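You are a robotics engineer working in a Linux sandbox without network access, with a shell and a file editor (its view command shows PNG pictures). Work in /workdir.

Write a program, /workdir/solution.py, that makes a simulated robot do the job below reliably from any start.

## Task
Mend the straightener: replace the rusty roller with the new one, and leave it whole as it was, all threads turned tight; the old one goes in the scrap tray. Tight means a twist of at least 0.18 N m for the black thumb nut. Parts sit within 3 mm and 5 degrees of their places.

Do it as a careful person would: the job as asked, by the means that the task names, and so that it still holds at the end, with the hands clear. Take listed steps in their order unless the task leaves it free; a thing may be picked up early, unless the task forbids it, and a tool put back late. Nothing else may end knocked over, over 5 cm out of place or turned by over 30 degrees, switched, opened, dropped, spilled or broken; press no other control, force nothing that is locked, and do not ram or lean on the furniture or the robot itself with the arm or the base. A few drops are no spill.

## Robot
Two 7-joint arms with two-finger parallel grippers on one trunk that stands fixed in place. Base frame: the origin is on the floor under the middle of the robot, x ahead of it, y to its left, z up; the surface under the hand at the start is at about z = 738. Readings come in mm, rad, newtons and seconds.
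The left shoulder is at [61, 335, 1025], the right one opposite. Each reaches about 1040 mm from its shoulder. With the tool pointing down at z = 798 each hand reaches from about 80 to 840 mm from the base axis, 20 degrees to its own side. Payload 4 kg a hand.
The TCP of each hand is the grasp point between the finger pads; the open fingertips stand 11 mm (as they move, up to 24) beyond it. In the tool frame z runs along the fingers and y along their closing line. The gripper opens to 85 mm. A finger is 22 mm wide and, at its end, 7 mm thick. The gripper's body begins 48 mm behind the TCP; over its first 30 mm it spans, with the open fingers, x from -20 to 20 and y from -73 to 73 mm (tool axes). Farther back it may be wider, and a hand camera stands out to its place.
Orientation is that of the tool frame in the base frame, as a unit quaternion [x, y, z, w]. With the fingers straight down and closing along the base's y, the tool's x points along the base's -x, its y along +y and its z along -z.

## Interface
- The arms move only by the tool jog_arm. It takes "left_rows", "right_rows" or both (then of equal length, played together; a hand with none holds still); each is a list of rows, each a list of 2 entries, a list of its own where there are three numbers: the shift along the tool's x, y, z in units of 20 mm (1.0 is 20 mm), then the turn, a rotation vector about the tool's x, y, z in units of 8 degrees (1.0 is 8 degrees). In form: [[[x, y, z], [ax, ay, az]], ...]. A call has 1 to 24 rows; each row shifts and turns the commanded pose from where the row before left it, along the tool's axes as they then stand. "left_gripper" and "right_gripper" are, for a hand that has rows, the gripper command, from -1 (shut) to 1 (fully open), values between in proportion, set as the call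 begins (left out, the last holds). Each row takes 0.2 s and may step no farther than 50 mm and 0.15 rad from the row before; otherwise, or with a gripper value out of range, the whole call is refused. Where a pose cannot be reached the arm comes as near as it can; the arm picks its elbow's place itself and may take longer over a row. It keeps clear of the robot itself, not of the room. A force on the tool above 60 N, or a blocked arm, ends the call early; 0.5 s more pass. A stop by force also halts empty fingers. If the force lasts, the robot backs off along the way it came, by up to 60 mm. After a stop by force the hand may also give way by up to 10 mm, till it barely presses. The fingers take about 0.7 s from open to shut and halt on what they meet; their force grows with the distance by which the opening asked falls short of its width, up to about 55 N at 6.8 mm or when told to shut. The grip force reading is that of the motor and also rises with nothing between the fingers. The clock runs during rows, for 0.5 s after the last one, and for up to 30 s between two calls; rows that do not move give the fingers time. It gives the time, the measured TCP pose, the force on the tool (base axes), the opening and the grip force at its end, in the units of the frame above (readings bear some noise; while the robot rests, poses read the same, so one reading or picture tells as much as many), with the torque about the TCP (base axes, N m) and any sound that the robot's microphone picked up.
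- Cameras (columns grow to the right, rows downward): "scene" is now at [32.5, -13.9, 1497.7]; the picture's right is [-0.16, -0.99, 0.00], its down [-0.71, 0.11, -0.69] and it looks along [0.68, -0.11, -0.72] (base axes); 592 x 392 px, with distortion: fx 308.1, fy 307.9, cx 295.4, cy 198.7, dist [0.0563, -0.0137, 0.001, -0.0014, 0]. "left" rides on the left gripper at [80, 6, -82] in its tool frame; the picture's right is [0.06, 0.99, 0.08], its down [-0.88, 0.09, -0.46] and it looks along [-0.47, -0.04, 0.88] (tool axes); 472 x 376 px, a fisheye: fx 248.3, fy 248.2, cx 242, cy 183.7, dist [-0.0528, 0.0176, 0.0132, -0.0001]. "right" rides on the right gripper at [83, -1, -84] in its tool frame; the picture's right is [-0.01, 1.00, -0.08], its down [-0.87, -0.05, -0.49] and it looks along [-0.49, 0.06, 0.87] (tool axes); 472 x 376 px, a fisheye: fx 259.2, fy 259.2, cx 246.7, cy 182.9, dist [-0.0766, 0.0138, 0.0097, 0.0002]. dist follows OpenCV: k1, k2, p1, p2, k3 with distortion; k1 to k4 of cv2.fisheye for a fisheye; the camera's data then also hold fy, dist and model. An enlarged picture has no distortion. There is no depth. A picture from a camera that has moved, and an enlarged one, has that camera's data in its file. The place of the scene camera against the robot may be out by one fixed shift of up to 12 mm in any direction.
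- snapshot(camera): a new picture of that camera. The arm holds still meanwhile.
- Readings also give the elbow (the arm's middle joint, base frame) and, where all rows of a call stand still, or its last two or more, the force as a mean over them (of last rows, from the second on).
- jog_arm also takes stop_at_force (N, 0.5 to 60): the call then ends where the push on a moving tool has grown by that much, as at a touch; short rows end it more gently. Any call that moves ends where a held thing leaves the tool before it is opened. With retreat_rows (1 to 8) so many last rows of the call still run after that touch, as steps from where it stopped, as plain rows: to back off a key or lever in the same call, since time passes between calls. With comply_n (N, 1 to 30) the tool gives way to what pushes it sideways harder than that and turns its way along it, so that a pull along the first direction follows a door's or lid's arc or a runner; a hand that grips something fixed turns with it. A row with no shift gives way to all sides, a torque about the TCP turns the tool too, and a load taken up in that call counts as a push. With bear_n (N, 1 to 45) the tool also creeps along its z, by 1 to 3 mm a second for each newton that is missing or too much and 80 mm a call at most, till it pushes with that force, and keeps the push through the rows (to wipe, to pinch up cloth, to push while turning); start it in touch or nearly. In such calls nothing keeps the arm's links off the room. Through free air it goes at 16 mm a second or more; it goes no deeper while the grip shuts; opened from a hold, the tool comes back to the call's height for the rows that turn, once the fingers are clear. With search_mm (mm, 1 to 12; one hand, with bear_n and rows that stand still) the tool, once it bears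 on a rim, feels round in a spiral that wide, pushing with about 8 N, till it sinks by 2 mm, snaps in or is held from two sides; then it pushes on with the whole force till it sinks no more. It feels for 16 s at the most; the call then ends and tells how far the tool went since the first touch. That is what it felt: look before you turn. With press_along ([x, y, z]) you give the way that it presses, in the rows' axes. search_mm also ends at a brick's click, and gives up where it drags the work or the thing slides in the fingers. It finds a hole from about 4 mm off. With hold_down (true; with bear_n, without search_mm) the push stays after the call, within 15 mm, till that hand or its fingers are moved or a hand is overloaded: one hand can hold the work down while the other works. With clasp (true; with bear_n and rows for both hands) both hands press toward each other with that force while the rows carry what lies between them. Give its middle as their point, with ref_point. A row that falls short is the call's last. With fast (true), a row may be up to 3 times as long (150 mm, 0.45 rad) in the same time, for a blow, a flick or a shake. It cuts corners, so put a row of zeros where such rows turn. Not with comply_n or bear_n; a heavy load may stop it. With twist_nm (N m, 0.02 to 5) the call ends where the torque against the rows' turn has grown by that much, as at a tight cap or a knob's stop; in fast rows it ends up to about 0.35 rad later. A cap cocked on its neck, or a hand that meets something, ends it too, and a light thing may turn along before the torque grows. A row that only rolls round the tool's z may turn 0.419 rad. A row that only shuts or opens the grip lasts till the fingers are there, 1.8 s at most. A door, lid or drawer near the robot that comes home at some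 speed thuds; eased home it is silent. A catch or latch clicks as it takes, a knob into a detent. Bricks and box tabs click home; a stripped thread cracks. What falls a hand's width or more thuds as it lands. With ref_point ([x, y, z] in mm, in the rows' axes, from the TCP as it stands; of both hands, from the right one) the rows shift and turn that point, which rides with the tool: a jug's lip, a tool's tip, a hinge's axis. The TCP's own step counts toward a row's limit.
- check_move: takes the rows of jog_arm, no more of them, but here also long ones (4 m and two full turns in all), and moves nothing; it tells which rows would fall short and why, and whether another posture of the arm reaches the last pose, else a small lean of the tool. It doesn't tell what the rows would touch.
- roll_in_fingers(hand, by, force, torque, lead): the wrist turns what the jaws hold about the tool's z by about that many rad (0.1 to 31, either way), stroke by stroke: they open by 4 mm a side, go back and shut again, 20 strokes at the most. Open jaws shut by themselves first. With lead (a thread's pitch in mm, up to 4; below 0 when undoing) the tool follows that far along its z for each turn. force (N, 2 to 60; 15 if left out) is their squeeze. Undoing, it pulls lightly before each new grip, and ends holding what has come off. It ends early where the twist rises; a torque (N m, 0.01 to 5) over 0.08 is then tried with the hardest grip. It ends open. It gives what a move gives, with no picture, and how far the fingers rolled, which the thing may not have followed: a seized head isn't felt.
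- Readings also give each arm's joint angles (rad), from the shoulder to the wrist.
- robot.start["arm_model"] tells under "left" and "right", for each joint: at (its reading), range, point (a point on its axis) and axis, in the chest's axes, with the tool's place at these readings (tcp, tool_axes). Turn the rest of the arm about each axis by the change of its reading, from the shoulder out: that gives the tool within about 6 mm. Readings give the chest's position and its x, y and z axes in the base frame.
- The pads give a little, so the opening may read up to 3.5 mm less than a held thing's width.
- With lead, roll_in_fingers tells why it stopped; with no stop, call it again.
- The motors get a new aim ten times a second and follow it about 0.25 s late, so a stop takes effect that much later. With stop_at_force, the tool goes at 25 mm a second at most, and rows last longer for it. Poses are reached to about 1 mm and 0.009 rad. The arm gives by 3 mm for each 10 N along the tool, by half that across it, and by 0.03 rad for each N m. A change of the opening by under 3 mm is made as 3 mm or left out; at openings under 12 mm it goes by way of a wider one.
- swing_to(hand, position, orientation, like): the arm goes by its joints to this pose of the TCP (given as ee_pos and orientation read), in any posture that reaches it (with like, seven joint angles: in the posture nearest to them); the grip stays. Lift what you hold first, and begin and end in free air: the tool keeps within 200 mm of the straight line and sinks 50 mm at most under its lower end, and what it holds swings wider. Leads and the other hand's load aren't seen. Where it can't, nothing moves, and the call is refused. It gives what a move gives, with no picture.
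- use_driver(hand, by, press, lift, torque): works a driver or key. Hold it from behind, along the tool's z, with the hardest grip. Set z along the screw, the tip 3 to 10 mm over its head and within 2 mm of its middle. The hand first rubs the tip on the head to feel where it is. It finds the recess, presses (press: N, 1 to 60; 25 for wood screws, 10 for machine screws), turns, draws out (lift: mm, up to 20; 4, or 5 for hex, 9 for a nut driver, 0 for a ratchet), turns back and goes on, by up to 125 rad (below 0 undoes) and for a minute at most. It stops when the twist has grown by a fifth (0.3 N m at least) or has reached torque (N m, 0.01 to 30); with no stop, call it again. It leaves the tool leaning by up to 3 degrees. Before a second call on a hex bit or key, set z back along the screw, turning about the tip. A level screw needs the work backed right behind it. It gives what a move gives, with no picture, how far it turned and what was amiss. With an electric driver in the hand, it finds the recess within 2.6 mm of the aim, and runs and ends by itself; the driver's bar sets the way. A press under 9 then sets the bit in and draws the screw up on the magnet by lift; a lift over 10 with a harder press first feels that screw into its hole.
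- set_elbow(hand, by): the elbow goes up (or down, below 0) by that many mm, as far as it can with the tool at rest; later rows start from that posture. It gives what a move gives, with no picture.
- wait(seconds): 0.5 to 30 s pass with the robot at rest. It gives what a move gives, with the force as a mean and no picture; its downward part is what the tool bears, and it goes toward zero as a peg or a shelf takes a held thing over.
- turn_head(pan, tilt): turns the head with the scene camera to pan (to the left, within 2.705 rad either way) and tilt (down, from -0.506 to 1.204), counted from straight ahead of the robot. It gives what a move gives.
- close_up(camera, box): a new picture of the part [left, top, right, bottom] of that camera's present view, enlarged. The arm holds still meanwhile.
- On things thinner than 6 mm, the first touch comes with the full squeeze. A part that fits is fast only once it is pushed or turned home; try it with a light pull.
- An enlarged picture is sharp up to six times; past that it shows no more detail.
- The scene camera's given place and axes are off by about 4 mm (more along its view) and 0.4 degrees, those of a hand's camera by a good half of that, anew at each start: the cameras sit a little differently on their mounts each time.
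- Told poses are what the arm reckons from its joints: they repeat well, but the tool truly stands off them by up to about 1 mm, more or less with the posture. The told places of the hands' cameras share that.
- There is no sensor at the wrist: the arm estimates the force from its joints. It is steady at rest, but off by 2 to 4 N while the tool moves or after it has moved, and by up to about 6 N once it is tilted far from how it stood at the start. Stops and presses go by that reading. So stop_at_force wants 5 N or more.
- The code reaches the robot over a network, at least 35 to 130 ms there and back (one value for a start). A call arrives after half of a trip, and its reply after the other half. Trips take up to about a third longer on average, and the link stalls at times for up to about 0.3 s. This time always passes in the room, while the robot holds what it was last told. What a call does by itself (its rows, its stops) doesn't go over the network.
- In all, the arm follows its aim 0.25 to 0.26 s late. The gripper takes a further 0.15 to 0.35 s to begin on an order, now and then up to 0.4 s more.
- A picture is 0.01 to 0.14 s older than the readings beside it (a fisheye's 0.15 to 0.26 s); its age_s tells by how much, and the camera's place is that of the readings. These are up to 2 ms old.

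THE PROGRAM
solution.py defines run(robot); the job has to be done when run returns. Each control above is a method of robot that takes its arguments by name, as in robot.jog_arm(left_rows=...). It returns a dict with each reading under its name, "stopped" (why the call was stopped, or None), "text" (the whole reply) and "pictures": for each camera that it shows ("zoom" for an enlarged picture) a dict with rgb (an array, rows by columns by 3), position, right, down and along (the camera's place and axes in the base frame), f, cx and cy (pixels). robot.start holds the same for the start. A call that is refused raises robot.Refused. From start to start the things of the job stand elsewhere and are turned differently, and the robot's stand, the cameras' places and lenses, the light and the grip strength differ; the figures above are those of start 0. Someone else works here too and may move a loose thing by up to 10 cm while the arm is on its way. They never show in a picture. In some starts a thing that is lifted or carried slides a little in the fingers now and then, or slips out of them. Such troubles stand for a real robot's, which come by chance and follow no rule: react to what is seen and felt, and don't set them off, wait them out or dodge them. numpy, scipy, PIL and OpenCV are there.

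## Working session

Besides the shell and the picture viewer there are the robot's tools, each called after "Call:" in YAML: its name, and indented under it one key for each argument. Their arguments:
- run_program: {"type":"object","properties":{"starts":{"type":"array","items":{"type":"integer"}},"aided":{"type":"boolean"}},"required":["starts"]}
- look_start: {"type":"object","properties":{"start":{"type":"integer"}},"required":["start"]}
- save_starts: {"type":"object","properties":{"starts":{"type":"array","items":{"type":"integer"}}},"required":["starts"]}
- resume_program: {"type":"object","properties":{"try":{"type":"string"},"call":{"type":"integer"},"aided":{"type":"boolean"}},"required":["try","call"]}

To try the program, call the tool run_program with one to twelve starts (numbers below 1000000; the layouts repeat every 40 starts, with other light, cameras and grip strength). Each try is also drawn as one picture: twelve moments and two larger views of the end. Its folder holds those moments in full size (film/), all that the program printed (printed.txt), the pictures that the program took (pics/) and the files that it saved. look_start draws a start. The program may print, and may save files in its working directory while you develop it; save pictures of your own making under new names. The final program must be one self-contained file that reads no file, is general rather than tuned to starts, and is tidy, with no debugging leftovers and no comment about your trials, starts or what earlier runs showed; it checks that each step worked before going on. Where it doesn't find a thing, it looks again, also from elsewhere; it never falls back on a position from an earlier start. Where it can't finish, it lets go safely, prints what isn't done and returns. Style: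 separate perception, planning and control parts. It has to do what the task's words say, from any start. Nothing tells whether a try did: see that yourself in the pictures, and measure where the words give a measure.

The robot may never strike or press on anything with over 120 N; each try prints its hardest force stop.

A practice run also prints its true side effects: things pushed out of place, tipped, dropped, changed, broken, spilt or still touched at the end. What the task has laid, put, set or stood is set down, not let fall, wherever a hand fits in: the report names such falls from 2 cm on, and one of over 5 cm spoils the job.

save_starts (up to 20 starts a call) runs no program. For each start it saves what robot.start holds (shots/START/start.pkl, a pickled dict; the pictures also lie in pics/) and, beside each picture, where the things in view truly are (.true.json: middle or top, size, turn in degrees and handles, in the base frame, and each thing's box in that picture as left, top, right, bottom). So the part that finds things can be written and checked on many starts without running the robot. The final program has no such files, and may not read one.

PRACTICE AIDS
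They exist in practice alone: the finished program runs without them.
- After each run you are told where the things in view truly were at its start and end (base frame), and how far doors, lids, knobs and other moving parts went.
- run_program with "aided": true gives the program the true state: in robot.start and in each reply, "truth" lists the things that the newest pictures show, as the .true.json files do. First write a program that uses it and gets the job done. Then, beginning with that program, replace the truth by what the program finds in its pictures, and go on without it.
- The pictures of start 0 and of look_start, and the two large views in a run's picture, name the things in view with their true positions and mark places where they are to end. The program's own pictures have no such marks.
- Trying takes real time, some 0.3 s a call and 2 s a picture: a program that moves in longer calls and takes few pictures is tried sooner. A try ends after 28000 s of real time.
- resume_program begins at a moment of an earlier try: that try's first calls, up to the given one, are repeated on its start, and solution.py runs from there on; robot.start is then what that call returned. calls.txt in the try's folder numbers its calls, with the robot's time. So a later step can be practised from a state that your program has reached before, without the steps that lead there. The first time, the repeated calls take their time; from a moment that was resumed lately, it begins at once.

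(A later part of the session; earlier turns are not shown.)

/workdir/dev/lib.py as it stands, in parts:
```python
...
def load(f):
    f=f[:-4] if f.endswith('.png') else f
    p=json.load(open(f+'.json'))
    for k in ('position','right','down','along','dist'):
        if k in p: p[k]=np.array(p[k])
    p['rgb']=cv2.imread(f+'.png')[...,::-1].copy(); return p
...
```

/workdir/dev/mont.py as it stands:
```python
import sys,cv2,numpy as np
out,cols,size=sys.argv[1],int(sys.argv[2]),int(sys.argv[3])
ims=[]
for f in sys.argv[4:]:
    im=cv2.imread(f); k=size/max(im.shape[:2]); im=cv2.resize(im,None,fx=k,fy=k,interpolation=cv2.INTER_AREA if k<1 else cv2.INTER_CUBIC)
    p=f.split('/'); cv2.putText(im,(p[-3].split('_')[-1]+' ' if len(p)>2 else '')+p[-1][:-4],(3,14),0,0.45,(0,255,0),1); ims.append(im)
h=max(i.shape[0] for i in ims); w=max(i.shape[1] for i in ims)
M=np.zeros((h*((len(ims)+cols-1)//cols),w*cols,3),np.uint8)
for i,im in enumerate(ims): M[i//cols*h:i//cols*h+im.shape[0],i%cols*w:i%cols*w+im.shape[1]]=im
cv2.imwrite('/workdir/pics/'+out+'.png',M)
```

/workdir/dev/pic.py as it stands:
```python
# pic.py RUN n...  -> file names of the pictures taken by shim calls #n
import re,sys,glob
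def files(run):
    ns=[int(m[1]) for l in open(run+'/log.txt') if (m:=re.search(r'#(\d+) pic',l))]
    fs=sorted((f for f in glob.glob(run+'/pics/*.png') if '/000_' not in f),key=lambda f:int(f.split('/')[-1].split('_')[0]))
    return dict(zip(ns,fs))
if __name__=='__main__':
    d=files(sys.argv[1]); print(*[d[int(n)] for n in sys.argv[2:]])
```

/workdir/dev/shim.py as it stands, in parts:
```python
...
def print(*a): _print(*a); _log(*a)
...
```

```bash
cd /workdir && sed -n '455,525p;580,640p;1145,1165p' runs/017_start8/log.txt | cut -c1-230; python dev/mont.py t 3 480 $(python dev/pic.py runs/017_start8 304 312 315 2>/dev/null || python dev/pic.py runs/017_start8 312)
```

```text
  > slip_on right S(70,0)
   > find_post right S(70,0)
    > carry_over right P([ 684.58 -165.41  790.69],None) S(70,0)
     #242 429s mv [ 685.  -164.3  858.9] S(70,0) e [-0.2  0.2 -1.2] [0.  0.2 0.1] F [ 0.4 -1.2 -1.3] Tz 0.08 w 16.7 
    = carry_over  -> [685.02, -164.28, 799.11] (0.0s)
    > check_hold right
     > seen_hold right
      #244 pic right [208, 226, 287, 305] TRUTH ('brass spacer', (684.0, -165.0, 855.0), -110.0, 0)
       = find_rings view brass [684.57, -165.36, 860.18] 7 -> [[684.28, -165.82, 860.18]] (0.0s)
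      = find_part view brass [684.57, -165.36, 850.37] 7 -> [P([ 684.28 -165.82  850.37],None)] (0.0s)
     = seen_hold  -> Hold([-1.75 -0.13  8.42],None) (0.0s)
    #245 431s mv [ 685.3 -163.8  820.1] S(70,0) e [0.7 0.8 1.2] [0.  0.2 0.1] F [ 0.2 -1.9 -2.2] Tz 0.01 w 16.7 
    #246 433s mv [ 685.3 -163.8  810.1] S(70,0) e [0.4 0.1 3.8] [0.  0.  0.1] F [-1.2 -1.2  2.7] Tz -0.04 w 16.7 
    #247 435s mv [ 685.3 -163.8  820.1] S(70,0) e [ 0.1 -0.2  0.1] [0.  0.2 0.1] F [-0.8 -2.5 -0.7] Tz -0.08 w 16.7 
    > check_hold right
     > seen_hold right
      #249 pic right [209, 228, 288, 307] TRUTH ('brass spacer', (685.0, -165.0, 817.0), -110.0, 0)
       = find_rings view brass [684.58, -165.42, 821.68] 7 -> [[684.6, -165.24, 821.68]] (0.0s)
      = find_part view brass [684.58, -165.42, 811.87] 7 -> [P([ 684.6  -165.24  811.87],None)] (0.0s)
     = seen_hold  -> Hold([-1.57 -0.18  8.42],None) (0.0s)
    #250 437s mv [ 686.9 -163.8  820.1] S(70,0) e [-0.1  0.1 -0.7] [-0.1  0.1  0.1] F [-0.5 -2.9  1.5] Tz 0.02 w 16.7 
    #251 439s mv [ 686.9 -163.8  810.1] S(70,0) e [-0.6 -0.3  3.9] [0.1 0.1 0.1] F [ 0.1 -2.   1.4] Tz 0.08 w 16.7 7 (right hand): the force on the tool changed by as much as 
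    #252 440s mv [ 686.9 -163.8  820.1] S(70,0) e [0.4 0.8 0.5] [0.  0.2 0.1] F [-0.5 -2.7 -0.9] Tz -0.15 w 16.7 
    > check_hold right
     > seen_hold right
      #254 pic right [208, 227, 287, 305] TRUTH ('brass spacer', (687.0, -165.0, 817.0), -110.0, 0)
       = find_rings view brass [686.5, -165.34, 821.98] 7 -> [[686.61, -165.32, 821.98]] (0.0s)
      = find_part view brass [686.5, -165.34, 812.17] 7 -> [P([ 686.61 -165.32  812.17],None)] (0.0s)
     = seen_hold  -> Hold([-1.52 -0.08  8.42],None) (0.0s)
    #255 442s mv [ 686.1 -162.4  820.1] S(70,0) e [ 0.2 -0.5  0.3] [-0.1  0.1  0. ] F [ 0.3 -1.4 -0.7] Tz -0.03 w 16.7 
    #256 444s mv [ 686.1 -162.4  810.1] S(70,0) e [ 0.2 -0.4  4.4] [0.1 0.1 0.1] F [-0.3 -1.1  2.2] Tz -0.06 w 16.7 7 (right hand): the force on the tool changed by as much as 
    #257 445s mv [ 686.1 -162.5  820.1] S(70,0) e [ 0.1 -0.3 -0.1] [0.  0.2 0.1] F [-0.2 -2.2 -0.8] Tz -0.03 w 16.7 
    > check_hold right
     > seen_hold right
      #259 pic right [209, 228, 287, 307] TRUTH ('brass spacer', (686.0, -164.0, 817.0), -110.0, 0)
       = find_rings view brass [685.61, -164.22, 821.38] 7 -> [[685.78, -164.73, 821.38]] (0.0s)
      = find_part view brass [685.61, -164.22, 811.57] 7 -> [P([ 685.78 -164.73  811.57],None)] (0.0s)
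     = seen_hold  -> Hold([-1.93  0.25  8.42],None) (0.0s)
    #260 447s mv [ 684.5 -162.4  820.1] S(70,0) e [-0.1 -0.5  0.6] [0.  0.2 0.1] F [ 0.6 -0.8  0.4] Tz 0.02 w 16.7 
    #261 449s mv [ 684.5 -162.4  810.1] S(70,0) e [ 0.7 -1.1  3.6] [0.  0.  0.1] F [-1.3 -1.1  1.9] Tz 0.02 w 16.7 7 (right hand): the force on the tool changed by as much as 
    #262 450s mv [ 684.5 -162.5  820.1] S(70,0) e [-0.1  0.1 -0.3] [0.1 0.1 0.1] F [-0.2 -0.1 -3.5] Tz -0.13 w 16.7 
    > check_hold right
     > seen_hold right
      #264 pic right [209, 229, 288, 307] TRUTH ('brass spacer', (684.0, -163.0, 817.0), -110.0, 0)
       = find_rings view brass [684.01, -164.27, 821.18] 7 -> [[683.64, -163.94, 821.18]] (0.0s)
      = find_part view brass [684.01, -164.27, 811.38] 7 -> [P([ 683.64 -163.94  811.38],None)] (0.0s)
     = seen_hold  -> Hold([-1.75 -0.21  8.42],None) (0.0s)
    #265 451s mv [ 683.7 -163.8  820.1] S(70,0) e [ 0.7  0.1 -0.2] [-0.1  0.1  0.1] F [-0.6 -0.2 -2.7] Tz -0.09 w 16.7 
    #266 454s mv [ 683.7 -163.8  810.1] S(70,0) e [ 1.1 -0.3  3.1] [-0.1  0.1  0.1] F [ 1.1 -1.6  0.1] Tz 0.07 w 16.7 7 (right hand): the force on the tool changed by as much as 
    #267 454s mv [ 683.8 -163.8  820.1] S(70,0) e [-0.3 -0.2  0.6] [0.1 0.1 0.1] F [-1.  -3.2 -1.1] Tz -0.04 w 16.7 
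    > check_hold right
     > seen_hold right
      #269 pic right [208, 228, 287, 307] TRUTH ('brass spacer', (683.0, -165.0, 818.0), -110.0, 0)
       = find_rings view brass [682.84, -165.54, 822.28] 7 -> [[683.14, -165.52, 822.28]] (0.0s)
      = find_part view brass [682.84, -165.54, 812.48] 7 -> [P([ 683.14 -165.52  812.48],None)] (0.0s)
     = seen_hold  -> Hold([-1.63  0.06  8.42],None) (0.0s)
    #270 456s mv [ 684.5 -165.2  820.1] S(70,0) e [0.  0.1 0.3] [-0.1  0.1  0.1] F [-0.4 -2.2 -0.7] Tz -0.03 w 16.7 
    #271 458s mv [ 684.5 -165.2  810.1] S(70,0) e [0.7 0.7 0.6] [-0.1  0.1 -0.1] F [ 2.5 -0.1 -0.1] Tz 0.05 w 16.7 
   = find_post  -> [684.51, -165.2, 799.11] (0.3s)
   #272 459s mv [ 684.5 -165.2  802.1] S(70,0) e [0.6 0.7 1. ] [-0.1 -0.1 -0.4] F [2.4 0.8 1.3] Tz 0.12 w 16.7 
   #273 461s mv [ 684.5 -165.2  795.1] S(70,0) e [0.8 0.8 3.9] [-0.2  0.  -0.4] F [0.1 1.5 4.4] Tz -0.03 w 16.7 
   > let_go right None
    #274 463s jaws 26 w 26.5 0.0 F [ 0.9 -1.2 -0.4] Tz -0.03 -0.03 
   #275 464s mv [ 684.5 -165.2  858.9] S(70,0) e [0.  1.2 0.9] [-0.2  0.  -0.4] F [ 1.2 -1.9 -0.7] Tz -0.08 w 26.5 
  > is_seated spacer
   > overlook right [684.58, -165.41, 800.49] 25.00 200.00
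    #276 466s mv [ 647.8 -175.1  894.5] S(15,0) e [-0.3 -0.4  0.5] [ 0.1  0.1 -0.2] F [ 0.6 -0.9 -1.6] Tz -0.13 w 26.5 
    #278 pic right [213, 114, 292, 193] TRUTH ('brass spacer', (685.0, -165.0, 796.0), -109.0, 0)
   = overlook  -> view (0.0s)
    = find_rings view brass [684.58, -165.41, 800.49] 5 -> [[684.56, -165.24, 800.49]] (0.0s)
   = find_part view brass [684.58, -165.41, 790.69] 5 -> [P([ 684.56 -165.24  790.69],None)] (0.0s)
  = plan_spin right [678.61, -133.83, 858.87] -> [S(128,0),S(-92,0)] (0.0s)
  > locate first thumb nut right
   > inspect first thumb nut right [470.63, -79.33, 746.37] 200.00
    > overlook right [470.63, -79.33, 763.34] 45.00 200.00
     #301 496s mv [438.5 -98.9 858.9] S(31,0) e [-1.1 -0.8  0.5] [-0.3  0.  -0. ] F [ 1.2 -1.3 -2.2] Tz 0.06 w 51.3 
     #303 pic right [198, 97, 305, 204] 
    = overlook  -> view (0.0s)
     = find_rings view black [470.63, -79.33, 763.34] 30 -> [[470.82, -79.44, 763.34]] (0.1s)
    = find_part view black [470.63, -79.33, 746.37] 30 -> [P([470.82 -79.44 746.37],None)] (0.1s)
   = inspect  -> P([470.82 -79.44 746.37],None) (0.1s)
  > stances right first thumb nut [P([470.82 -79.44 746.37],None)] [0]
  = stances  -> [S(31,0)] (0.0s)
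  > take right first thumb nut P([470.82 -79.44 746.37],None) S(31,0)
   #304 499s mv [470.8 -79.4 858.9] S(31,0) e [-0.3 -0.6  0. ] [-0.1 -0.1  0.1] F [ 0.4 -1.8 -1.1] Tz 0.02 w 32.1 
   > reach_round right black [470.82, -79.44, 746.37] S(31,0)
    #305 500s mv [470.8 -79.4 787.3] S(31,0) e [-0.5 -0.2 -0.5] [-0.1 -0.1  0.1] F [-0.1  0.1 -2.3] Tz -0.1 w 32.1 
    #306 502s mv [470.8 -79.4 757.3] S(31,0) e [-0.1 -0.1  0.7] [-0.1 -0.1  0.1] F [-1.1 -1.2  0.2] Tz -0.06 w 32.1 
   #307 503s jaws 0 w 0.0 63.7 F [-1.1 -1.2  0.1] Tz -0.06 -0.06 
While trying to screw the first thumb nut tight: the first thumb nut is not in the fingers
 > empty_hands 
  #308 505s jaws 9 w 10.0 0.0 F [-1.1 -1.3  0.1] Tz -0.06 -0.07 
  #309 506s mv [470.8 -79.4 858.9] S(31,0) e [-0.2 -0.9  0.4] [-0.1 -0.   0.1] F [ 0.6 -0.9 -1.4] Tz -0.18 w 10.0 
 > screw_on first thumb nut
  = plan_spin right [678.61, -133.83, 858.87] -> [S(128,0),S(-92,0)] (0.0s)
  > locate first thumb nut right
   > inspect first thumb nut right [470.82, -79.44, 746.37] 200.00
    > overlook right [470.82, -79.44, 763.34] 45.00 200.00
     #310 506s mv [438.7 -99.  858.9] S(31,0) e [ 0.2 -0.6  0.2] [-0.2 -0.1  0.1] F [ 0.7 -2.  -0.3] Tz -0.2 w 10.0 
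     #312 pic right [199, 99, 305, 205] TRUTH ('black thumb nut', (471.0, 15.0, 761.0), -147.0, 118)
    = overlook  -> view (0.0s)
     = find_rings view black [470.82, -79.44, 763.34] 30 -> [] (0.1s)
    = find_part view black [470.82, -79.44, 746.37] 30 -> [] (0.1s)
   > overlook right [470.82, -79.44, 746.37] 170.00 430.00
    #313 510s mv [ 481.6  -72.9 1064.6] S(31,0) e [-0.  -0.3  0.6] [0.3 0.1 0.1] F [-0.2 -1.7 -1.5] Tz -0.17 w 10.0 
    #315 pic right [163, 58, 342, 238] 
   = overlook  -> view (0.0s)
    = find_rings view black [470.82, -79.44, 763.34] 170.00 -> [[431.47, -235.83, 763.34],[478.0, 18.1, 763.34]] (0.2s)
   = find_part view black [470.82, -79.44, 746.37] 170.00 -> [P([ 431.47 -235.83  746.37],None),P([478.    18.1  746.37],None)] (0.2s)
   > inspect first thumb nut right [478.0, 18.1, 746.37] 430.00
    > overlook right [478.0, 18.1, 763.34] 45.00 430.00
     #316 512s mv [ 487.7   26.2 1081.6] S(40,0) e [-0.4 -0.3 -0.7] [ 0.2 -0.3 -0.1] F [ 0.  -1.8 -2.4] Tz 0.02 w 10.0 
     #318 pic right [214, 114, 292, 193] 
    = overlook  -> view (0.0s)
     = find_rings view black [478.0, 18.1, 763.34] 30 -> [] (0.1s)
    = find_part view black [478.0, 18.1, 746.37] 30 -> [] (0.1s)
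   > park 
    > park left
    > park right
     #319 516s mv [ 275. -360. 1045.] S(0,0) e [ 0.7 -0.7  0.5] [0.3 0.1 0. ] F [ 2.2 -1.7  0.1] Tz -0.05 w 10.0 
   #320 pic scene [327, 156, 425, 255] 
    = find_rings view black [657.86, -382.4, 763.34] 170.00 -> [[607.45, -312.65, 763.34]] (0.1s)
   = find_part view black [657.86, -382.4, 746.37] 170.00 -> [P([ 607.45 -312.65  746.37],None)] (0.1s)
   #321 pic scene [335, 195, 442, 302] 
    = find_rings view black [457.86, -362.4, 763.34] 170.00 -> [[434.46, -243.9, 763.34],[608.0, -312.79, 763.34]] (0.1s)
   = find_part view black [457.86, -362.4, 746.37] 170.00 -> [P([ 434.46 -243.9   746.37],None),P([ 608.   -312.79  746.37],None)] (0.1s)
   #322 pic scene [246, 162, 345, 260] TRUTH ('rusty roller', (805.0, 1.0, 758.0), -143.0, 0)
    = find_rings view black [657.86, -42.4, 763.34] 170.00 -> [[809.48, -6.2, 763.34],[658.8, -110.44, 763.34]] (0.1s)
   = find_part view black [657.86, -42.4, 746.37] 170.00 -> [P([809.48  -6.2  746.37],None),P([ 658.8  -110.44  746.37],None)] (0.1s)
   #323 pic scene [253, 204, 357, 307] 
    = find_rings view black [457.86, -62.4, 763.34] 170.00 -> [] (0.1s)
   = find_part view black [457.86, -62.4, 746.37] 170.00 -> [] (0.1s)
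    #538 pic right [163, 66, 339, 242] 
   = overlook  -> view (0.0s)
    = find_rings view black [757.86, -212.4, 763.34] 170.00 -> [[880.63, -253.09, 763.34],[616.15, -303.64, 763.34]] (0.2s)
   = find_part view black [757.86, -212.4, 746.37] 170.00 -> [P([ 880.63 -253.09  746.37],None),P([ 616.15 -303.64  746.37],None)] (0.2s)
   > inspect first thumb nut right [880.63, -253.09, 746.37] 430.00
    > overlook right [880.63, -253.09, 763.34] 45.00 430.00
     #539 776s mv [ 783.2 -262.2 1073.3] S(5,20) e [-0.2 -0.1  0.8] [-0.1 -0.4 -0.2] F [ 1.3 -1.3 -4.2] Tz -0.09 w 10.0 
     #541 pic right [213, 115, 291, 194] 
    = overlook  -> view (0.0s)
     = find_rings view black [880.63, -253.09, 763.34] 30 -> [] (0.1s)
    = find_part view black [880.63, -253.09, 746.37] 30 -> [] (0.1s)
   > overlook right [657.86, -612.4, 746.37] 170.00 430.00
   !! ['right hand out of reach, approached as far as the arm can: row 9 (row 9: joint 1 at its end (1 is at the shoulder); short by 21.0 mm and 0.035 rad)']
    #542 780s mv [ 619.1 -594.1 1062. ] S(-20,12) e [25.9 52.   2.8] [ 0.9  1.8 -5. ] F [ 2.9 -0.2 -3.2] Tz -0.11 w 10.0 
While trying to screw the first thumb nut tight: the right hand did not get to its goal
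 > empty_hands 
= attempt  -> False (13.4s)
> park 
 > park left
 > park right
  #543 783s mv [ 275. -360. 1045.] S(0,0) e [0.4 1.3 0.8] [0.  0.2 0.3] F [ 2.  -0.5 -0.8] Tz -0.06 w 10.0 
```

```bash
cd /workdir && python dev/mont.py t 3 520 $(python dev/pic.py runs/017_start8 303 315 318)
```

```text
(no output)
```

View /workdir/pics/t.png

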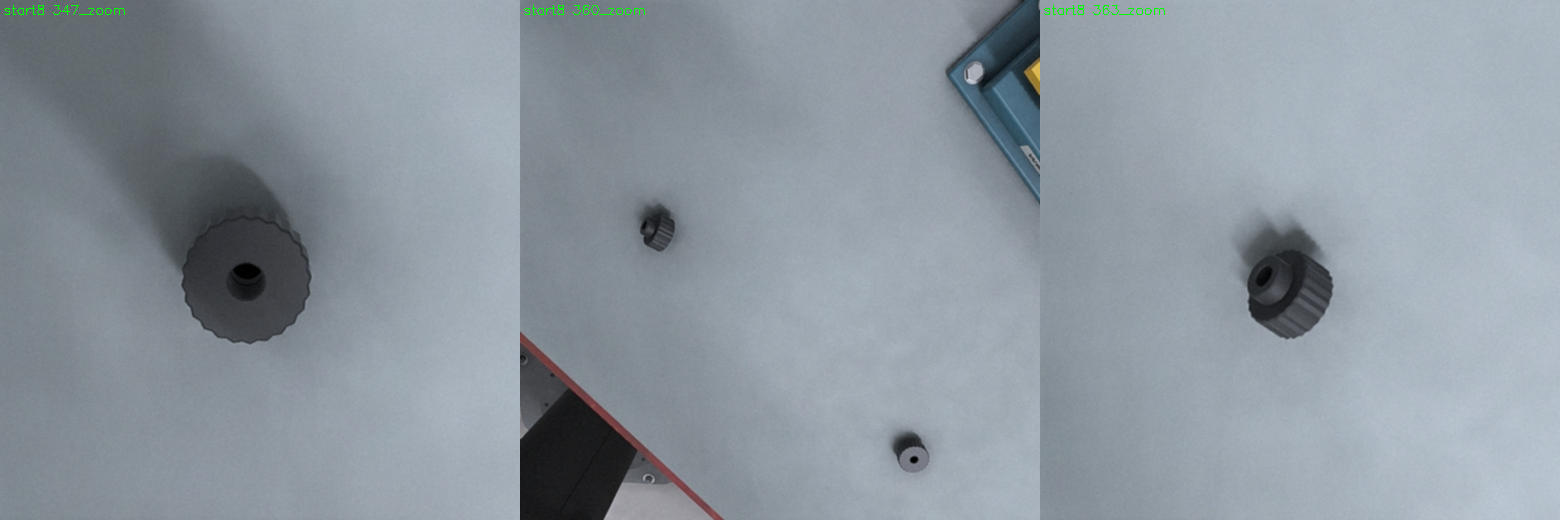

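```bash
cd /workdir && for r in 016_start2 016_start4 017_start7 017_start9 017_start10 017_start11 017_start12 017_start16; do echo "== $r"; python - <<E
import re
L=open('runs/$r/log.txt').read().split('\n')
seen=0
for i,l in enumerate(L):
    if l.startswith('While trying') and 'not seen' not in l:
        mv=[x for x in L[:i] if re.search(r'#\d+ \d+s (mv|jaws)',x) or '!!' in x][-5:]
        for x in mv: print('   ',x.strip()[:150])
        print(l)
        t=[x for x in L[i:] if 'TRUTH' in x][:1]
        for x in t: print('   ',x.strip()[:200])
E
done
```

```text
== 016_start2
== 016_start4
== 017_start7
    #168 363s mv [ 607.9 -147.3  837.1] S(83,0) e [-0.5  0.6  0.4] [-0.1 -0.1 -0.3] F [ 0.  -0.7 -1.1] Tz 0.02 w 56.7
    #169 366s mv [ 607.9 -147.3  807.1] S(83,0) e [-0.2 -0.1 -0.5] [ 0.   0.  -0.2] F [ 2.  -0.5 -0.5] Tz 0.09 w 56.7
    #170 367s jaws 0 w 47.2 71.7 F [ 2.  -0.2 -0.3] Tz 0.09 0.1
    !! ['stopped in row 7 (right hand): the held thing left the tool; the commanded pose is now the measured one']
    #173 370s mv [ 607.9 -147.3  832. ] S(83,0) e [ 0.3  0.8 -0.5] [-0.2 -0.  -0. ] F [-0.2  0.2 -1.8] Tz -0.14 w 36.8 7 (right hand): the held thing left
While trying to take the top plate off: stopped in row 7 (right hand): the held thing left the tool; the commanded pose is now the measured one
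    #192 pic right [159, 38, 342, 221] TRUTH ('yellow top plate', (469.0, -267.0, 743.0), -97.0, 0)
    #298 539s mv [ 468.6 -266.5  774.6] S(83,0) e [-0.5 -0.8 -0.2] [ 0.2 -0.1 -0.1] F [1.3 0.6 0. ] Tz 0.15 w 56.3
    #299 542s mv [ 468.6 -266.5  744.6] S(83,0) e [ 0.1 -0.4  0.3] [ 0.2 -0.1 -0.1] F [ 1.3  0.  -0.4] Tz 0.17 w 56.3
    #300 543s jaws 0 w 47.2 71.1 F [ 1.9  0.1 -0.8] Tz 0.17 0.06
    !! ['stopped in row 3 (right hand): the held thing left the tool; the commanded pose is now the measured one']
    #303 546s mv [ 468.6 -266.5  860.1] S(83,-0) e [-0.4 -0.  -0.9] [-0.  0.  0.] F [ 0.5  0.6 -1.1] Tz -0.07 w 18.5 3 (right hand): the held thing left t
While trying to put the top plate on: stopped in row 3 (right hand): the held thing left the tool; the commanded pose is now the measured one
    #307 pic right [136, 17, 357, 239] TRUTH ('yellow top plate', (470.0, -266.0, 743.0), -97.0, 0)
== 017_start9
    #198 407s jaws 0 w 31.7 52.7 F [0.7 1.1 2.3] Tz 0.22 0.23
    #199 410s mv [ 644.4 -258.7  825.4] S(92,0) e [-0.2  0.2  0.7] [0.2 0.1 0. ] F [ 0.8  0.9 -2.1] Tz 0.05 w 31.7
    #200 411s mv [ 644.4 -258.7  865.5] S(92,0) e [-0.3  0.4  0.4] [0.2 0.  0. ] F [ 0.6  1.5 -0.3] Tz 0.25 w 31.7
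    !! ['right hand out of reach, approached as far as the arm can: row 5 (row 5: joint 1 at its end (1 is at the shoulder); short by 8.0 mm and 0.017 rad
    #201 412s mv [567.2 103.  971.3] S(67,0) e [  40.5 -187.5  -54.9] [  0.2   0.2 -26.7] F [0.9 0.7 0.6] Tz 0.23 w 31.7
While trying to put the rusty roller in the scrap tray: the right hand did not get to its goal
    #212 pic left [175, 58, 285, 167] TRUTH ('rusty roller', (357.0, -196.0, 749.0), -167.0, 0)
== 017_start10
    #159 352s jaws 0 w 43.9 62.4 F [ 0.1  0.5 -0.3] Tz 0.11 0.12
    #162 355s mv [694.3 -73.6 824.5] S(86,0) e [ 0.9 -0.3  0.6] [-0.2  0.   0.1] F [ 0.1 -0.2 -3.1] Tz -0.13 w 43.9
    #163 356s mv [694.3 -73.6 852. ] S(86,0) e [-0.3 -0.1 -0.2] [0.  0.  0.1] F [-0.4 -0.1 -2.5] Tz 0.1 w 43.9
    !! ['heard: thud', 'stopped in row 4 (right hand): the held thing left the tool; the commanded pose is now the measured one']
    #164 357s mv [569.9 -65.4 852. ] S(86,-0) e [ 0.  -0.4  0.1] [ 0.1 -0.2  0. ] F [-1.   0.1 -0.6] Tz 0.06 w 11.3 4 (right hand): the held thing left th
While trying to take the top plate off: stopped in row 4 (right hand): the held thing left the tool; the commanded pose is now the measured one
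    #168 pic right [124, 0, 371, 247] TRUTH ('yellow top plate', (594.0, -64.0, 739.0), -94.0, 0)
    #194 387s jaws 0 w 17.9 62.7 F [-0.8  0.4 -0.8] Tz 0.06 0.0
    #197 390s mv [ 705.1 -130.3  811.5] S(87,0) e [0.8 0.3 0.5] [-0.  -0.2 -0.2] F [-0.6  0.1 -1.3] Tz -0.04 w 17.9
    #198 391s mv [ 705.1 -130.3  852. ] S(87,0) e [0.5 0.9 1.1] [-0.  -0.2 -0.2] F [-0.7  0.3 -0.6] Tz -0.1 w 17.9
    !! ['heard: thud', 'stopped in row 8 (right hand): the held thing left the tool; the commanded pose is now the measured one']
    #199 393s mv [506.4 -86.3 852. ] S(36,0) e [24.2 -4.6  0.4] [ 0.2  0.4 -6.9] F [-0.4  0.1 -1.3] Tz 0.0 w 0.0 8 (right hand): the held thing left the t
While trying to take its spacer off: stopped in row 8 (right hand): the held thing left the tool; the commanded pose is now the measured one
    #203 pic right [194, 74, 303, 183] TRUTH ('brass spacer', (575.0, -102.0, 750.0), -147.0, 0)
== 017_start11
    #183 348s mv [540.8 -62.3 776.9] S(14,0) e [ 0.5  0.2 -0.2] [ 0.1  0.2 -0. ] F [0.4 1.  0.9] Tz -0.04 w 42.0
    #184 350s mv [540.8 -62.3 746.9] S(14,0) e [ 0.6  0.  -0. ] [ 0.1  0.2 -0. ] F [-0.8  0.1  0.6] Tz -0.06 w 42.0
    #185 352s jaws 0 w 32.0 91.8 F [-0.9 -0.1  0.8] Tz -0.06 -0.04
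    !! ['stopped in row 3 (right hand): the held thing left the tool; the commanded pose is now the measured one']
    #188 354s mv [540.8 -62.3 861.2] S(14,0) e [ 0.4 -0.2  1.1] [ 0.1 -0.   0. ] F [-0.5  1.   1.3] Tz 0.04 w 0.0 3 (right hand): the held thing left the 
While trying to put the new roller on: stopped in row 3 (right hand): the held thing left the tool; the commanded pose is now the measured one
    #192 pic right [191, 79, 297, 185] TRUTH ('roller', (539.0, -59.0, 745.0), -97.0, 0)
== 017_start12
    #265 491s mv [ 422.4 -226.4  775.7] S(104,0) e [-0.7 -0.1 -0.3] [ 0.2 -0.1  0.1] F [ 0.3 -2.2 -0.6] Tz 0.04 w 52.4
    #266 493s mv [ 422.4 -226.4  745.7] S(104,0) e [-0.1 -0.4  0.1] [ 0.1 -0.2  0.1] F [-0.4 -0.4 -0.1] Tz 0.07 w 52.4
    #267 495s jaws 0 w 42.8 32.8 F [ 0.8 -0.4 -0.7] Tz 0.07 0.01
    !! ['stopped in row 3 (right hand): the held thing left the tool; the commanded pose is now the measured one']
    #270 497s mv [ 422.4 -226.4  853.2] S(103,-0) e [0.1 0.3 0.9] [-0.1  0.   0. ] F [ 0.8 -0.7 -1. ] Tz -0.15 w 31.3 3 (right hand): the held thing left 
While trying to put the top plate on: stopped in row 3 (right hand): the held thing left the tool; the commanded pose is now the measured one
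    #274 pic right [121, 25, 354, 258] TRUTH ('yellow top plate', (424.0, -227.0, 743.0), -76.0, 0)
    #382 720s mv [ 518.9 -284.6  779.3] S(6,0) e [-0.1 -0.4 -0. ] [ 0.2 -0.2 -0.3] F [-0.1 -0.6  0.1] Tz 0.12 w 32.8
    #383 722s mv [ 518.9 -284.6  749.3] S(6,0) e [ 0.5 -0.7  0.5] [ 0.1 -0.1 -0.3] F [ 0.1 -0.6  0.8] Tz -0.03 w 32.8
    #384 724s jaws 0 w 23.6 32.5 F [ 0.4 -0.8  0.7] Tz -0.03 -0.06
    #387 726s mv [ 518.9 -284.6  853.2] S(6,0) e [ 0.1 -0.3  0.7] [ 0.1 -0.2  0.2] F [ 2.  -1.  -0.7] Tz -0.18 w 23.6
    #388 730s mv [ 727.3 -234.1  853.2] S(118,0) e [-0.   0.   0.7] [ 0.2  0.  -0.1] F [-0.4 -0.7  0.7] Tz 0.0 w 23.6
While trying to screw the second thumb nut tight: the second thumb nut slid in the fingers
    #400 pic right [183, 94, 291, 201] TRUTH ('black thumb nut', (519.0, -285.0, 747.0), -9.0, 0)
== 017_start16
    #177 333s mv [583.   60.3 848. ] S(37,0) e [-0.4  0.3  0. ] [ 0.   0.3 -0.1] F [-0.7  0.6 -0.9] Tz -0.05 w 38.8
    #178 336s mv [ 736.3 -354.7  848. ] S(-2,0) e [-0.7  0.1 -0.7] [-0.  -0.3  0.2] F [-1.   2.3  1.4] Tz -0.23 w 38.8
    #181 338s mv [ 772.3 -356.   848. ] S(-2,3) e [-0.3 -0.2 -0.1] [ 0.2 -0.   0.1] F [-1.5  0.9  0.1] Tz 0.01 w 38.8
    #182 339s mv [ 772.3 -356.   771.3] S(-2,3) e [ 0.6 -0.3  1.1] [ 0.2  0.1 -0. ] F [-1.9  1.2  0.8] Tz -0.08 w 38.8
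    #183 342s mv [ 772.3 -356.   741.3] S(-2,3) e [ 0.2 -0.9  2.6] [0.3 0.1 0.1] F [-1.2 -1.3  3.4] Tz 0.02 w 38.4 8 (right hand): the force on the tool c
While trying to put the new roller on: the fingers met something on the way down
    #187 pic right [183, 64, 287, 168] TRUTH ('leaflet', (867.0, -123.0, 861.0), -94.0, 0)Traceback (most recent call last):
  File "<stdin>", line 2, in <module>
FileNotFoundError: [Errno 2] No such file or directory: 'runs/016_start2/log.txt'
Traceback (most recent call last):
  File "<stdin>", line 2, in <module>
FileNotFoundError: [Errno 2] No such file or directory: 'runs/016_start4/log.txt'
```

```bash
cd /workdir; grep -n -B12 -A25 "did not get to its goal" runs/017_start9/log.txt | cut -c1-330; cat dev/lib.py; python - <<E
import pickle,numpy as np
s=pickle.load(open('shots/9/start.pkl','rb'))
for side in ('left','right'):
    m=s['arm_model'][side]; print(side, m); print(s[side+'_joint angles'], s[side+'_elbow'])
E
```

```text
312-   #195 402s mv [ 644.4 -258.7  865.5] S(92,0) e [-0.6  0.3 -0.8] [ 0.2  0.1 -0.2] F [-0.5  2.   1.3] Tz 0.06 w 41.3 
313-   > reach_round right rust [644.4, -258.7, 775.59] S(92,0)
314-    #196 404s mv [ 644.4 -258.7  815.8] S(92,0) e [0.5 0.2 0.7] [0.1 0.1 0. ] F [0.5 1.7 1.9] Tz 0.07 w 41.3 
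315-    #197 406s mv [ 644.4 -258.7  785.8] S(92,0) e [ 0.2  0.  -0.2] [0.2 0.1 0. ] F [-0.4  1.3  2.5] Tz 0.22 w 41.3 
316-   #198 407s jaws 0 w 31.7 52.7 F [0.7 1.1 2.3] Tz 0.22 0.23 
317-   > lift right rusty roller [644.65, -258.8, 775.59] False
318-    #199 410s mv [ 644.4 -258.7  825.4] S(92,0) e [-0.2  0.2  0.7] [0.2 0.1 0. ] F [ 0.8  0.9 -2.1] Tz 0.05 w 31.7 
319-    #200 411s mv [ 644.4 -258.7  865.5] S(92,0) e [-0.3  0.4  0.4] [0.2 0.  0. ] F [ 0.6  1.5 -0.3] Tz 0.25 w 31.7 
320-  > find_tray right
321-   > overlook right [577.74, 111.99, 770.02] 120 310.00
322-   !! ['right hand out of reach, approached as far as the arm can: row 5 (row 5: joint 1 at its end (1 is at the shoulder); short by 8.0 mm and 0.017 rad)']
323-    #201 412s mv [567.2 103.  971.3] S(67,0) e [  40.5 -187.5  -54.9] [  0.2   0.2 -26.7] F [0.9 0.7 0.6] Tz 0.23 w 31.7 
324:While trying to put the rusty roller in the scrap tray: the right hand did not get to its goal
325- > empty_hands 
326-  #202 415s mv [607.8 -84.5 870.5] S(67,0) e [0.  0.  0.7] [ 0.1  0.1 -0.1] F [0.1 0.8 2.1] Tz 0.1 w 31.7 
327-  > lay_aside right
328-   > stances right rusty roller [P([ 357.04 -195.12  741.02],None)] [0]
329-   = stances  -> [S(24,0)] (0.0s)
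330-   > set_down right P([ 357.04 -195.12  741.02],None) S(24,0)
331-    > lower_to_rest right P([ 357.04 -195.12  741.02],None) S(24,0)
332-     > carry_over right P([ 357.04 -195.12  741.02],None) S(24,0)
333-      #203 418s mv [ 357.  -195.1  865.5] S(24,0) e [-0.2 -0.1  0.6] [-0.3  0.2  0. ] F [ 0.7  2.  -0.7] Tz 0.2 w 31.7 
334-     = carry_over  -> [357.03, -195.09, 750.93] (0.0s)
335-     #204 419s mv [ 357.  -195.1  786.9] S(24,0) e [0.1 0.  0.9] [-0.3  0.2 -0.1] F [0.2 1.4 0.8] Tz 0.14 w 31.7 
336-     #205 422s mv [ 357.  -195.1  758.9] S(24,0) e [-0.4 -0.9  0.4] [-0.3  0.2 -0.1] F [2.  3.2 0.6] Tz 0.24 w 31.7 
337-     #206 424s mv [ 357.  -195.1  742.9] S(24,0) e [-0.1 -1.2  8.2] [-0.3  0.2 -0.1] F [0.8 1.3 3.9] Tz 0.16 w 31.7 7 (right hand): the force on the tool changed by as much as 
338-    > let_go right P([ 357.04 -195.12  741.02],None)
339-     #207 425s jaws 41 w 41.5 0.1 F [0.6 1.6 3.7] Tz 0.16 0.16 
340-    #208 426s mv [ 357.  -195.1  865.5] S(24,0) e [-0.3 -0.3  0.3] [-0.3  0.4 -0.1] F [ 0.4  0.9 -1.6] Tz 0.11 w 41.5 
341- > scrap 
342-  > park right
343-   #209 428s mv [ 275. -360. 1045.] S(0,0) e [-0.7  0.7  1. ] [-0.1  0.  -0.2] F [0.3 1.8 0.9] Tz 0.06 w 41.5 
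344-  > locate rusty roller left
345-   > inspect rusty roller left [357.04, -195.12, 741.02] 200.00
346-    > overlook left [357.04, -195.12, 757.22] 45.00 200.00
347-     #210 433s mv [ 339.9 -164.9  865.5] S(-61,0) e [-0.3  1.4 -1.1] [-0.1 -0.5 -0.1] F [ 2.5 -1.3 -1.3] Tz 0.03 w 85.2 
348-     #212 pic left [175, 58, 285, 167] TRUTH ('rusty roller', (357.0, -196.0, 749.0), -167.0, 0)
349-    = overlook  -> view (0.0s)
import json,cv2,numpy as np,sys
sys.path.insert(0,'/workdir/dev')
from base import project
def load(f):
    f=f[:-4] if f.endswith('.png') else f
    p=json.load(open(f+'.json'))
    for k in ('position','right','down','along','dist'):
        if k in p: p[k]=np.array(p[k])
    p['rgb']=cv2.imread(f+'.png')[...,::-1].copy(); return p
def rect(pic,c,hx,hy,res,yaw=0):
    u=np.arange(-hx,hx+1e-6,res); v=np.arange(-hy,hy+1e-6,res); U,V=np.meshgrid(u,v)
    a=np.radians(yaw); ex=np.array([np.cos(a),np.sin(a),0]); ey=np.array([np.sin(a),-np.cos(a),0])
    px=project(pic,np.array(c)+U[...,None]*ex+V[...,None]*ey).astype(np.float32)
    return cv2.remap(pic['rgb'],px[...,0],px[...,1],cv2.INTER_CUBIC)
def save(n,im): cv2.imwrite('/workdir/pics/'+n+'.png',np.ascontiguousarray(im[...,::-1]))
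left {'at': [0.24487, 0.37926, -0.45274, 1.29259, 0.16214, 1.50604, 2.46231], 'range': [[-3.05433, 3.05433], [-2.19911, 2.19911], [-3.05433, 3.05433], [0.03491, 2.53073], [-3.05433, 3.05433], [-2.04204, 2.04204], [-3.05433, 3.05433]], 'point': [[60.0, 330.0, -128.4], [61.3, 335.2, 0.0], [138.4, 322.5, 195.4], [210.1, 298.7, 391.9], [367.9, 163.0, 379.4], [450.0, 96.4, 372.5], [449.8, 96.2, 205.0]], 'axis': [[0.0, 0.0, -1.0], [0.2424, 0.9702, 0.0], [0.3592, -0.0897, 0.9289], [0.6121, 0.774, -0.1619], [0.776, -0.6273, -0.0651], [0.6286, 0.7777, -0.0009], [-0.0008, -0.0005, -1.0]], 'slides': [False, False, False, False, False, False, False], 'tcp': [449.7, 96.1, 63.0], 'tool_axes': [[-1.0, 0.0006, 0.0008], [0.0006, 1.0, -0.0005], [-0.0008, -0.0005, -1.0]]}
[0.244, 0.379, -0.452, 1.293, 0.162, 1.506, 2.463] [210.0, 299.0, 1417.1]
right {'at': [0.82257, 0.37333, 1.47009, 1.46206, -0.3721, 1.6345, -2.52741], 'range': [[-3.05433, 3.05433], [-2.19911, 2.19911], [-3.05433, 3.05433], [0.03491, 2.53073], [-3.05433, 3.05433], [-2.04204, 2.04204], [-3.05433, 3.05433]], 'point': [[60.0, -330.0, -128.4], [63.9, -333.7, 0.0], [120.8, -281.7, 195.9], [176.6, -220.7, 389.5], [350.0, -336.0, 400.6], [436.5, -396.8, 407.5], [436.7, -396.8, 240.0]], 'axis': [[0.0, 0.0, 1.0], [-0.7329, 0.6803, 0.0], [-0.2482, -0.2674, -0.9311], [0.5566, 0.7473, -0.3629], [-0.8151, 0.5757, -0.0647], [0.5769, 0.8168, -0.0001], [-0.0007, 0.0007, 1.0]], 'slides': [False, False, False, False, False, False, False], 'tcp': [436.8, -396.9, 98.0], 'tool_axes': [[-1.0, 0.0007, -0.0007], [0.0008, 1.0, -0.0007], [0.0007, -0.0007, -1.0]]}
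[0.822, 0.374, 1.47, 1.463, -0.372, 1.634, -2.527] [176.2, -220.9, 1414.0]
```

```bash
cd /workdir && grep -n -B32 -A3 "slid in the fingers" runs/017_start12/log.txt | cut -c1-200 | tail -26; grep -n -A14 "fingers met something" runs/017_start16/log.txt | cut -c1-200; python dev/mont.py t 4 400 $(python dev/pic.py runs/017_start12 386 390) $(python dev/pic.py runs/017_start10 203 206)
```

```text
686-   #381 719s mv [ 518.9 -284.6  853.2] S(6,0) e [ 0.8 -0.7 -0.3] [ 0.1 -0.3 -0.3] F [ 0.4 -0.6  0.8] Tz -0.06 w 32.8 
687-   > reach_round right black [518.86, -284.57, 737.73] S(6,0)
688-    #382 720s mv [ 518.9 -284.6  779.3] S(6,0) e [-0.1 -0.4 -0. ] [ 0.2 -0.2 -0.3] F [-0.1 -0.6  0.1] Tz 0.12 w 32.8 
689-    #383 722s mv [ 518.9 -284.6  749.3] S(6,0) e [ 0.5 -0.7  0.5] [ 0.1 -0.1 -0.3] F [ 0.1 -0.6  0.8] Tz -0.03 w 32.8 
690-   #384 724s jaws 0 w 23.6 32.5 F [ 0.4 -0.8  0.7] Tz -0.03 -0.06 
691-   > lift right second thumb nut [519.23, -285.27, 737.73] True
692-    > seen_hold right
693-     #386 pic right [208, 227, 286, 306] 
694-      = find_rings view black [519.23, -285.27, 755.31] 7 -> [[518.75, -285.33, 755.31]] (0.0s)
695-     = find_part view black [519.23, -285.27, 737.73] 7 -> [P([ 518.75 -285.33  737.73],None)] (0.0s)
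696-    = seen_hold  -> Hold([-0.44  0.04 12.07],None) (0.0s)
697-    #387 726s mv [ 518.9 -284.6  853.2] S(6,0) e [ 0.1 -0.3  0.7] [ 0.1 -0.2  0.2] F [ 2.  -1.  -0.7] Tz -0.18 w 23.6 
698-  > find_post right S(118,0)
699-   > carry_over right P([ 727.51 -234.48  805.6 ],None) S(118,0)
700-    #388 730s mv [ 727.3 -234.1  853.2] S(118,0) e [-0.   0.   0.7] [ 0.2  0.  -0.1] F [-0.4 -0.7  0.7] Tz 0.0 w 23.6 
701-   = carry_over  -> [727.26, -234.11, 817.67] (0.0s)
702-   > check_hold right
703-    > seen_hold right
704-     #390 pic right [208, 227, 287, 306] TRUTH ('black thumb nut', (727.0, -234.0, 854.0), 104.0, 0)
705-      = find_rings view black [727.36, -234.58, 859.61] 7 -> [[728.29, -236.33, 859.61]] (0.0s)
706-     = find_part view black [727.36, -234.58, 842.03] 7 -> [P([ 728.29 -236.33  842.03],None)] (0.0s)
707-    = seen_hold  -> Hold([-2.42  0.04 12.07],None) (0.0s)
708:While trying to screw the second thumb nut tight: the second thumb nut slid in the fingers
709- > empty_hands 
710-  #391 731s mv [ 727.3 -234.1  858.2] S(118,0) e [0.9 0.2 0.4] [ 0.1 -0.1 -0. ] F [ 0.9 -1.8 -0.6] Tz -0.21 w 23.6 
711-  > lay_aside right
347:While trying to put the new roller on: the fingers met something on the way down
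348- > empty_hands 
349-  #184 343s mv [ 772.4 -356.   848. ] S(-2,3) e [-0.6 -1.   0.8] [0.1 0.1 0.1] F [-1.3  1.2 -0.5] Tz -0.21 w 38.8 
350- > put_on new roller
351-  > locate new roller right
352-   > inspect new roller right [772.33, -355.99, 731.98] 200.00
353-    > overlook right [772.33, -355.99, 746.72] 45.00 200.00
354-     #185 344s mv [ 736.  -354.7  848. ] S(-2,0) e [0.1 1.  0.2] [-0.1  0.5 -0. ] F [ 0.4 -0.3 -0.2] Tz -0.16 w 38.8 
355-     #187 pic right [183, 64, 287, 168] TRUTH ('leaflet', (867.0, -123.0, 861.0), -94.0, 0)
356-    = overlook  -> view (0.0s)
357-     = find_rings view steel [772.33, -355.99, 746.72] 30 -> [[771.93, -356.0, 746.72]] (0.1s)
358-    = find_part view steel [772.33, -355.99, 731.98] 30 -> [P([ 771.93 -356.    731.98],None)] (0.1s)
359-    = rust_share view [771.93, -356.0, 746.72] 0.98 -> 0.00 (0.0s)
360-   = inspect  -> P([ 771.93 -356.    731.98],None) (0.1s)
361-  > stances right new roller [P([ 771.93 -356.    731.98],None),P([ 637.77 -161.84  763.43],None)] [0,3,6,9,12,16,20,25,30]
```

View /workdir/pics/t.png

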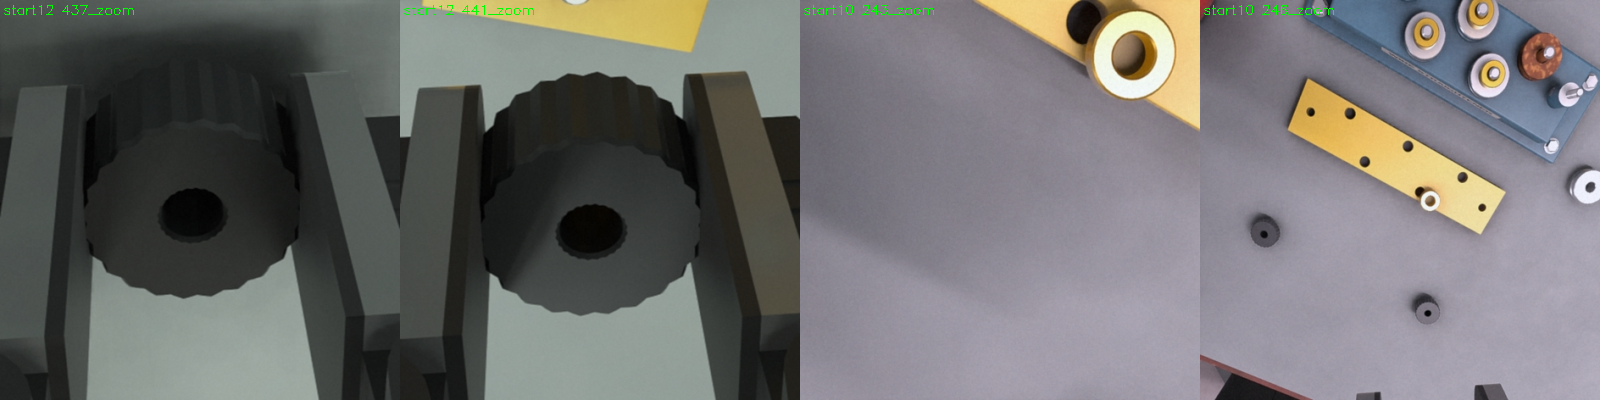

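```bash
cd /workdir && sed -n '361,385p' runs/017_start16/log.txt | cut -c1-200; sed -n '711,740p' runs/017_start12/log.txt | cut -c1-200
```

```text
  > stances right new roller [P([ 771.93 -356.    731.98],None),P([ 637.77 -161.84  763.43],None)] [0,3,6,9,12,16,20,25,30]
  = stances  -> [S(-2,3),S(76,3)] (0.2s)
  > take right new roller P([ 771.93 -356.    731.98],None) S(-2,3)
   #188 346s mv [ 771.9 -356.   848. ] S(-2,3) e [-0.2 -0.3 -1.1] [-0.1  0.2  0.1] F [-1.3  2.   0.8] Tz -0.08 w 38.8 
   > reach_round right steel [771.93, -356.0, 731.98] S(-2,3)
    #189 347s mv [ 771.9 -356.   771.3] S(-2,3) e [-0.2 -0.2 -0.3] [ 0.1 -0.  -0. ] F [0.3 1.2 1.1] Tz -0.18 w 38.8 
    #190 349s mv [ 771.9 -356.   741.3] S(-2,3) e [ 0.1  0.4 -0.4] [ 0.1 -0.  -0. ] F [-0.8  0.8  2.1] Tz 0.02 w 38.8 
   #191 351s jaws 0 w 29.1 58.9 F [-0.7  0.8  2.6] Tz 0.02 0.03 
   > lift right new roller [772.04, -355.62, 731.98] True
    > seen_hold right
     #193 pic right [177, 185, 266, 273] 
      = find_rings view steel [772.04, -355.62, 746.72] 7 -> [[772.42, -355.93, 746.72]] (0.0s)
     = find_part view steel [772.04, -355.62, 731.98] 7 -> [P([ 772.42 -355.93  731.98],None)] (0.0s)
    = seen_hold  -> Hold([-0.09  0.3   9.26],None) (0.0s)
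    #194 353s mv [ 771.9 -356.   848. ] S(-2,3) e [-0.4  0.2  0.2] [ 0.1 -0.  -0. ] F [-0.6  2.1 -0.1] Tz -0.2 w 29.1 
  > slip_on right S(76,3)
   > find_post right S(76,3)
    > carry_over right P([ 637.77 -161.84  763.43],None) S(76,3)
     #195 356s mv [ 637.4 -162.1  848. ] S(76,3) e [0.1 0.3 0.1] [-0.2 -0.2  0. ] F [-0.5  1.  -0.3] Tz -0.07 w 29.1 
    = carry_over  -> [637.38, -162.15, 772.68] (0.0s)
    > check_hold right
     > seen_hold right
      #197 pic right [178, 184, 266, 272] TRUTH ('roller', (638.0, -162.0, 846.0), 116.0, 0)
       = find_rings view steel [638.09, -162.08, 853.22] 7 -> [[637.96, -161.89, 853.22]] (0.0s)
      = find_part view steel [638.09, -162.08, 838.47] 7 -> [P([ 637.96 -161.89  838.47],None)] (0.0s)
  > lay_aside right
   > stances right second thumb nut [P([ 518.51 -284.93  737.73],None)] [0]
   = stances  -> [S(6,0)] (0.0s)
   > set_down right P([ 518.51 -284.93  737.73],None) S(6,0)
    > lower_to_rest right P([ 518.51 -284.93  737.73],None) S(6,0)
     > carry_over right P([ 518.51 -284.93  737.73],None) S(6,0)
      #392 735s mv [ 518.9 -284.8  853.2] S(6,0) e [ 0.2 -0.2  0.6] [-0.1  0.1 -0.3] F [-1.  -0.4 -0.3] Tz -0.17 w 23.6 
     = carry_over  -> [518.94, -284.84, 749.8] (0.0s)
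     #393 736s mv [ 518.9 -284.8  785.8] S(6,0) e [ 0.2 -0.4 -0.2] [-0.2  0.1 -0. ] F [ 1.5 -0.8  0.5] Tz -0.05 w 23.6 
     #394 738s mv [ 518.9 -284.8  757.8] S(6,0) e [ 0.6 -0.1 -0.4] [-0.2 -0.   0.1] F [ 0.9 -0.4 -0.1] Tz -0.05 w 23.6 
     #395 741s mv [ 518.9 -284.8  741.8] S(6,0) e [ 0.4 -0.2  5.5] [-0.2 -0.   0.1] F [ 0.4 -0.5 -0.2] Tz 0.03 w 23.6 11 (right hand): the force on the tool changed by as much as
    > let_go right P([ 518.51 -284.93  737.73],None)
     #396 742s jaws 33 w 33.7 0.1 F [ 0.6 -0.3 -0.7] Tz 0.03 0.03 
    #397 744s mv [ 518.9 -284.8  853.2] S(6,0) e [0.2 0.1 0.3] [-0.2  0.1 -0. ] F [-0.3 -1.   0.3] Tz -0.07 w 33.7 
 > screw_on second thumb nut
  = plan_spin right [727.51, -234.48, 853.18] -> [S(118,0),S(-102,0)] (0.0s)
  > locate second thumb nut right
   > inspect second thumb nut right [518.51, -284.93, 737.73] 200.00
    > overlook right [518.51, -284.93, 755.31] 45.00 200.00
     #398 744s mv [ 481.6 -288.6  853.2] S(6,0) e [ 0.4 -0.5  0.5] [-0.1  0.2 -0. ] F [ 1.  -1.2 -0.5] Tz -0.07 w 33.7 
     #400 pic right [183, 94, 291, 201] TRUTH ('black thumb nut', (519.0, -285.0, 747.0), -9.0, 0)
    = overlook  -> view (0.0s)
     = find_rings view black [518.51, -284.93, 755.31] 30 -> [[519.11, -284.92, 755.31]] (0.1s)
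    = find_part view black [518.51, -284.93, 737.73] 30 -> [P([ 519.11 -284.92  737.73],None)] (0.1s)
   = inspect  -> P([ 519.11 -284.92  737.73],None) (0.1s)
  > stances right second thumb nut [P([ 519.11 -284.92  737.73],None)] [0]
  = stances  -> [S(6,0)] (0.0s)
  > take right second thumb nut P([ 519.11 -284.92  737.73],None) S(6,0)
   #401 746s mv [ 519.1 -284.9  853.2] S(6,0) e [ 0.5 -0.5 -0.7] [-0.3 -0.2  0.1] F [-0.2  0.2 -0.2] Tz -0.17 w 33.7 
   > reach_round right black [519.11, -284.92, 737.73] S(6,0)
```

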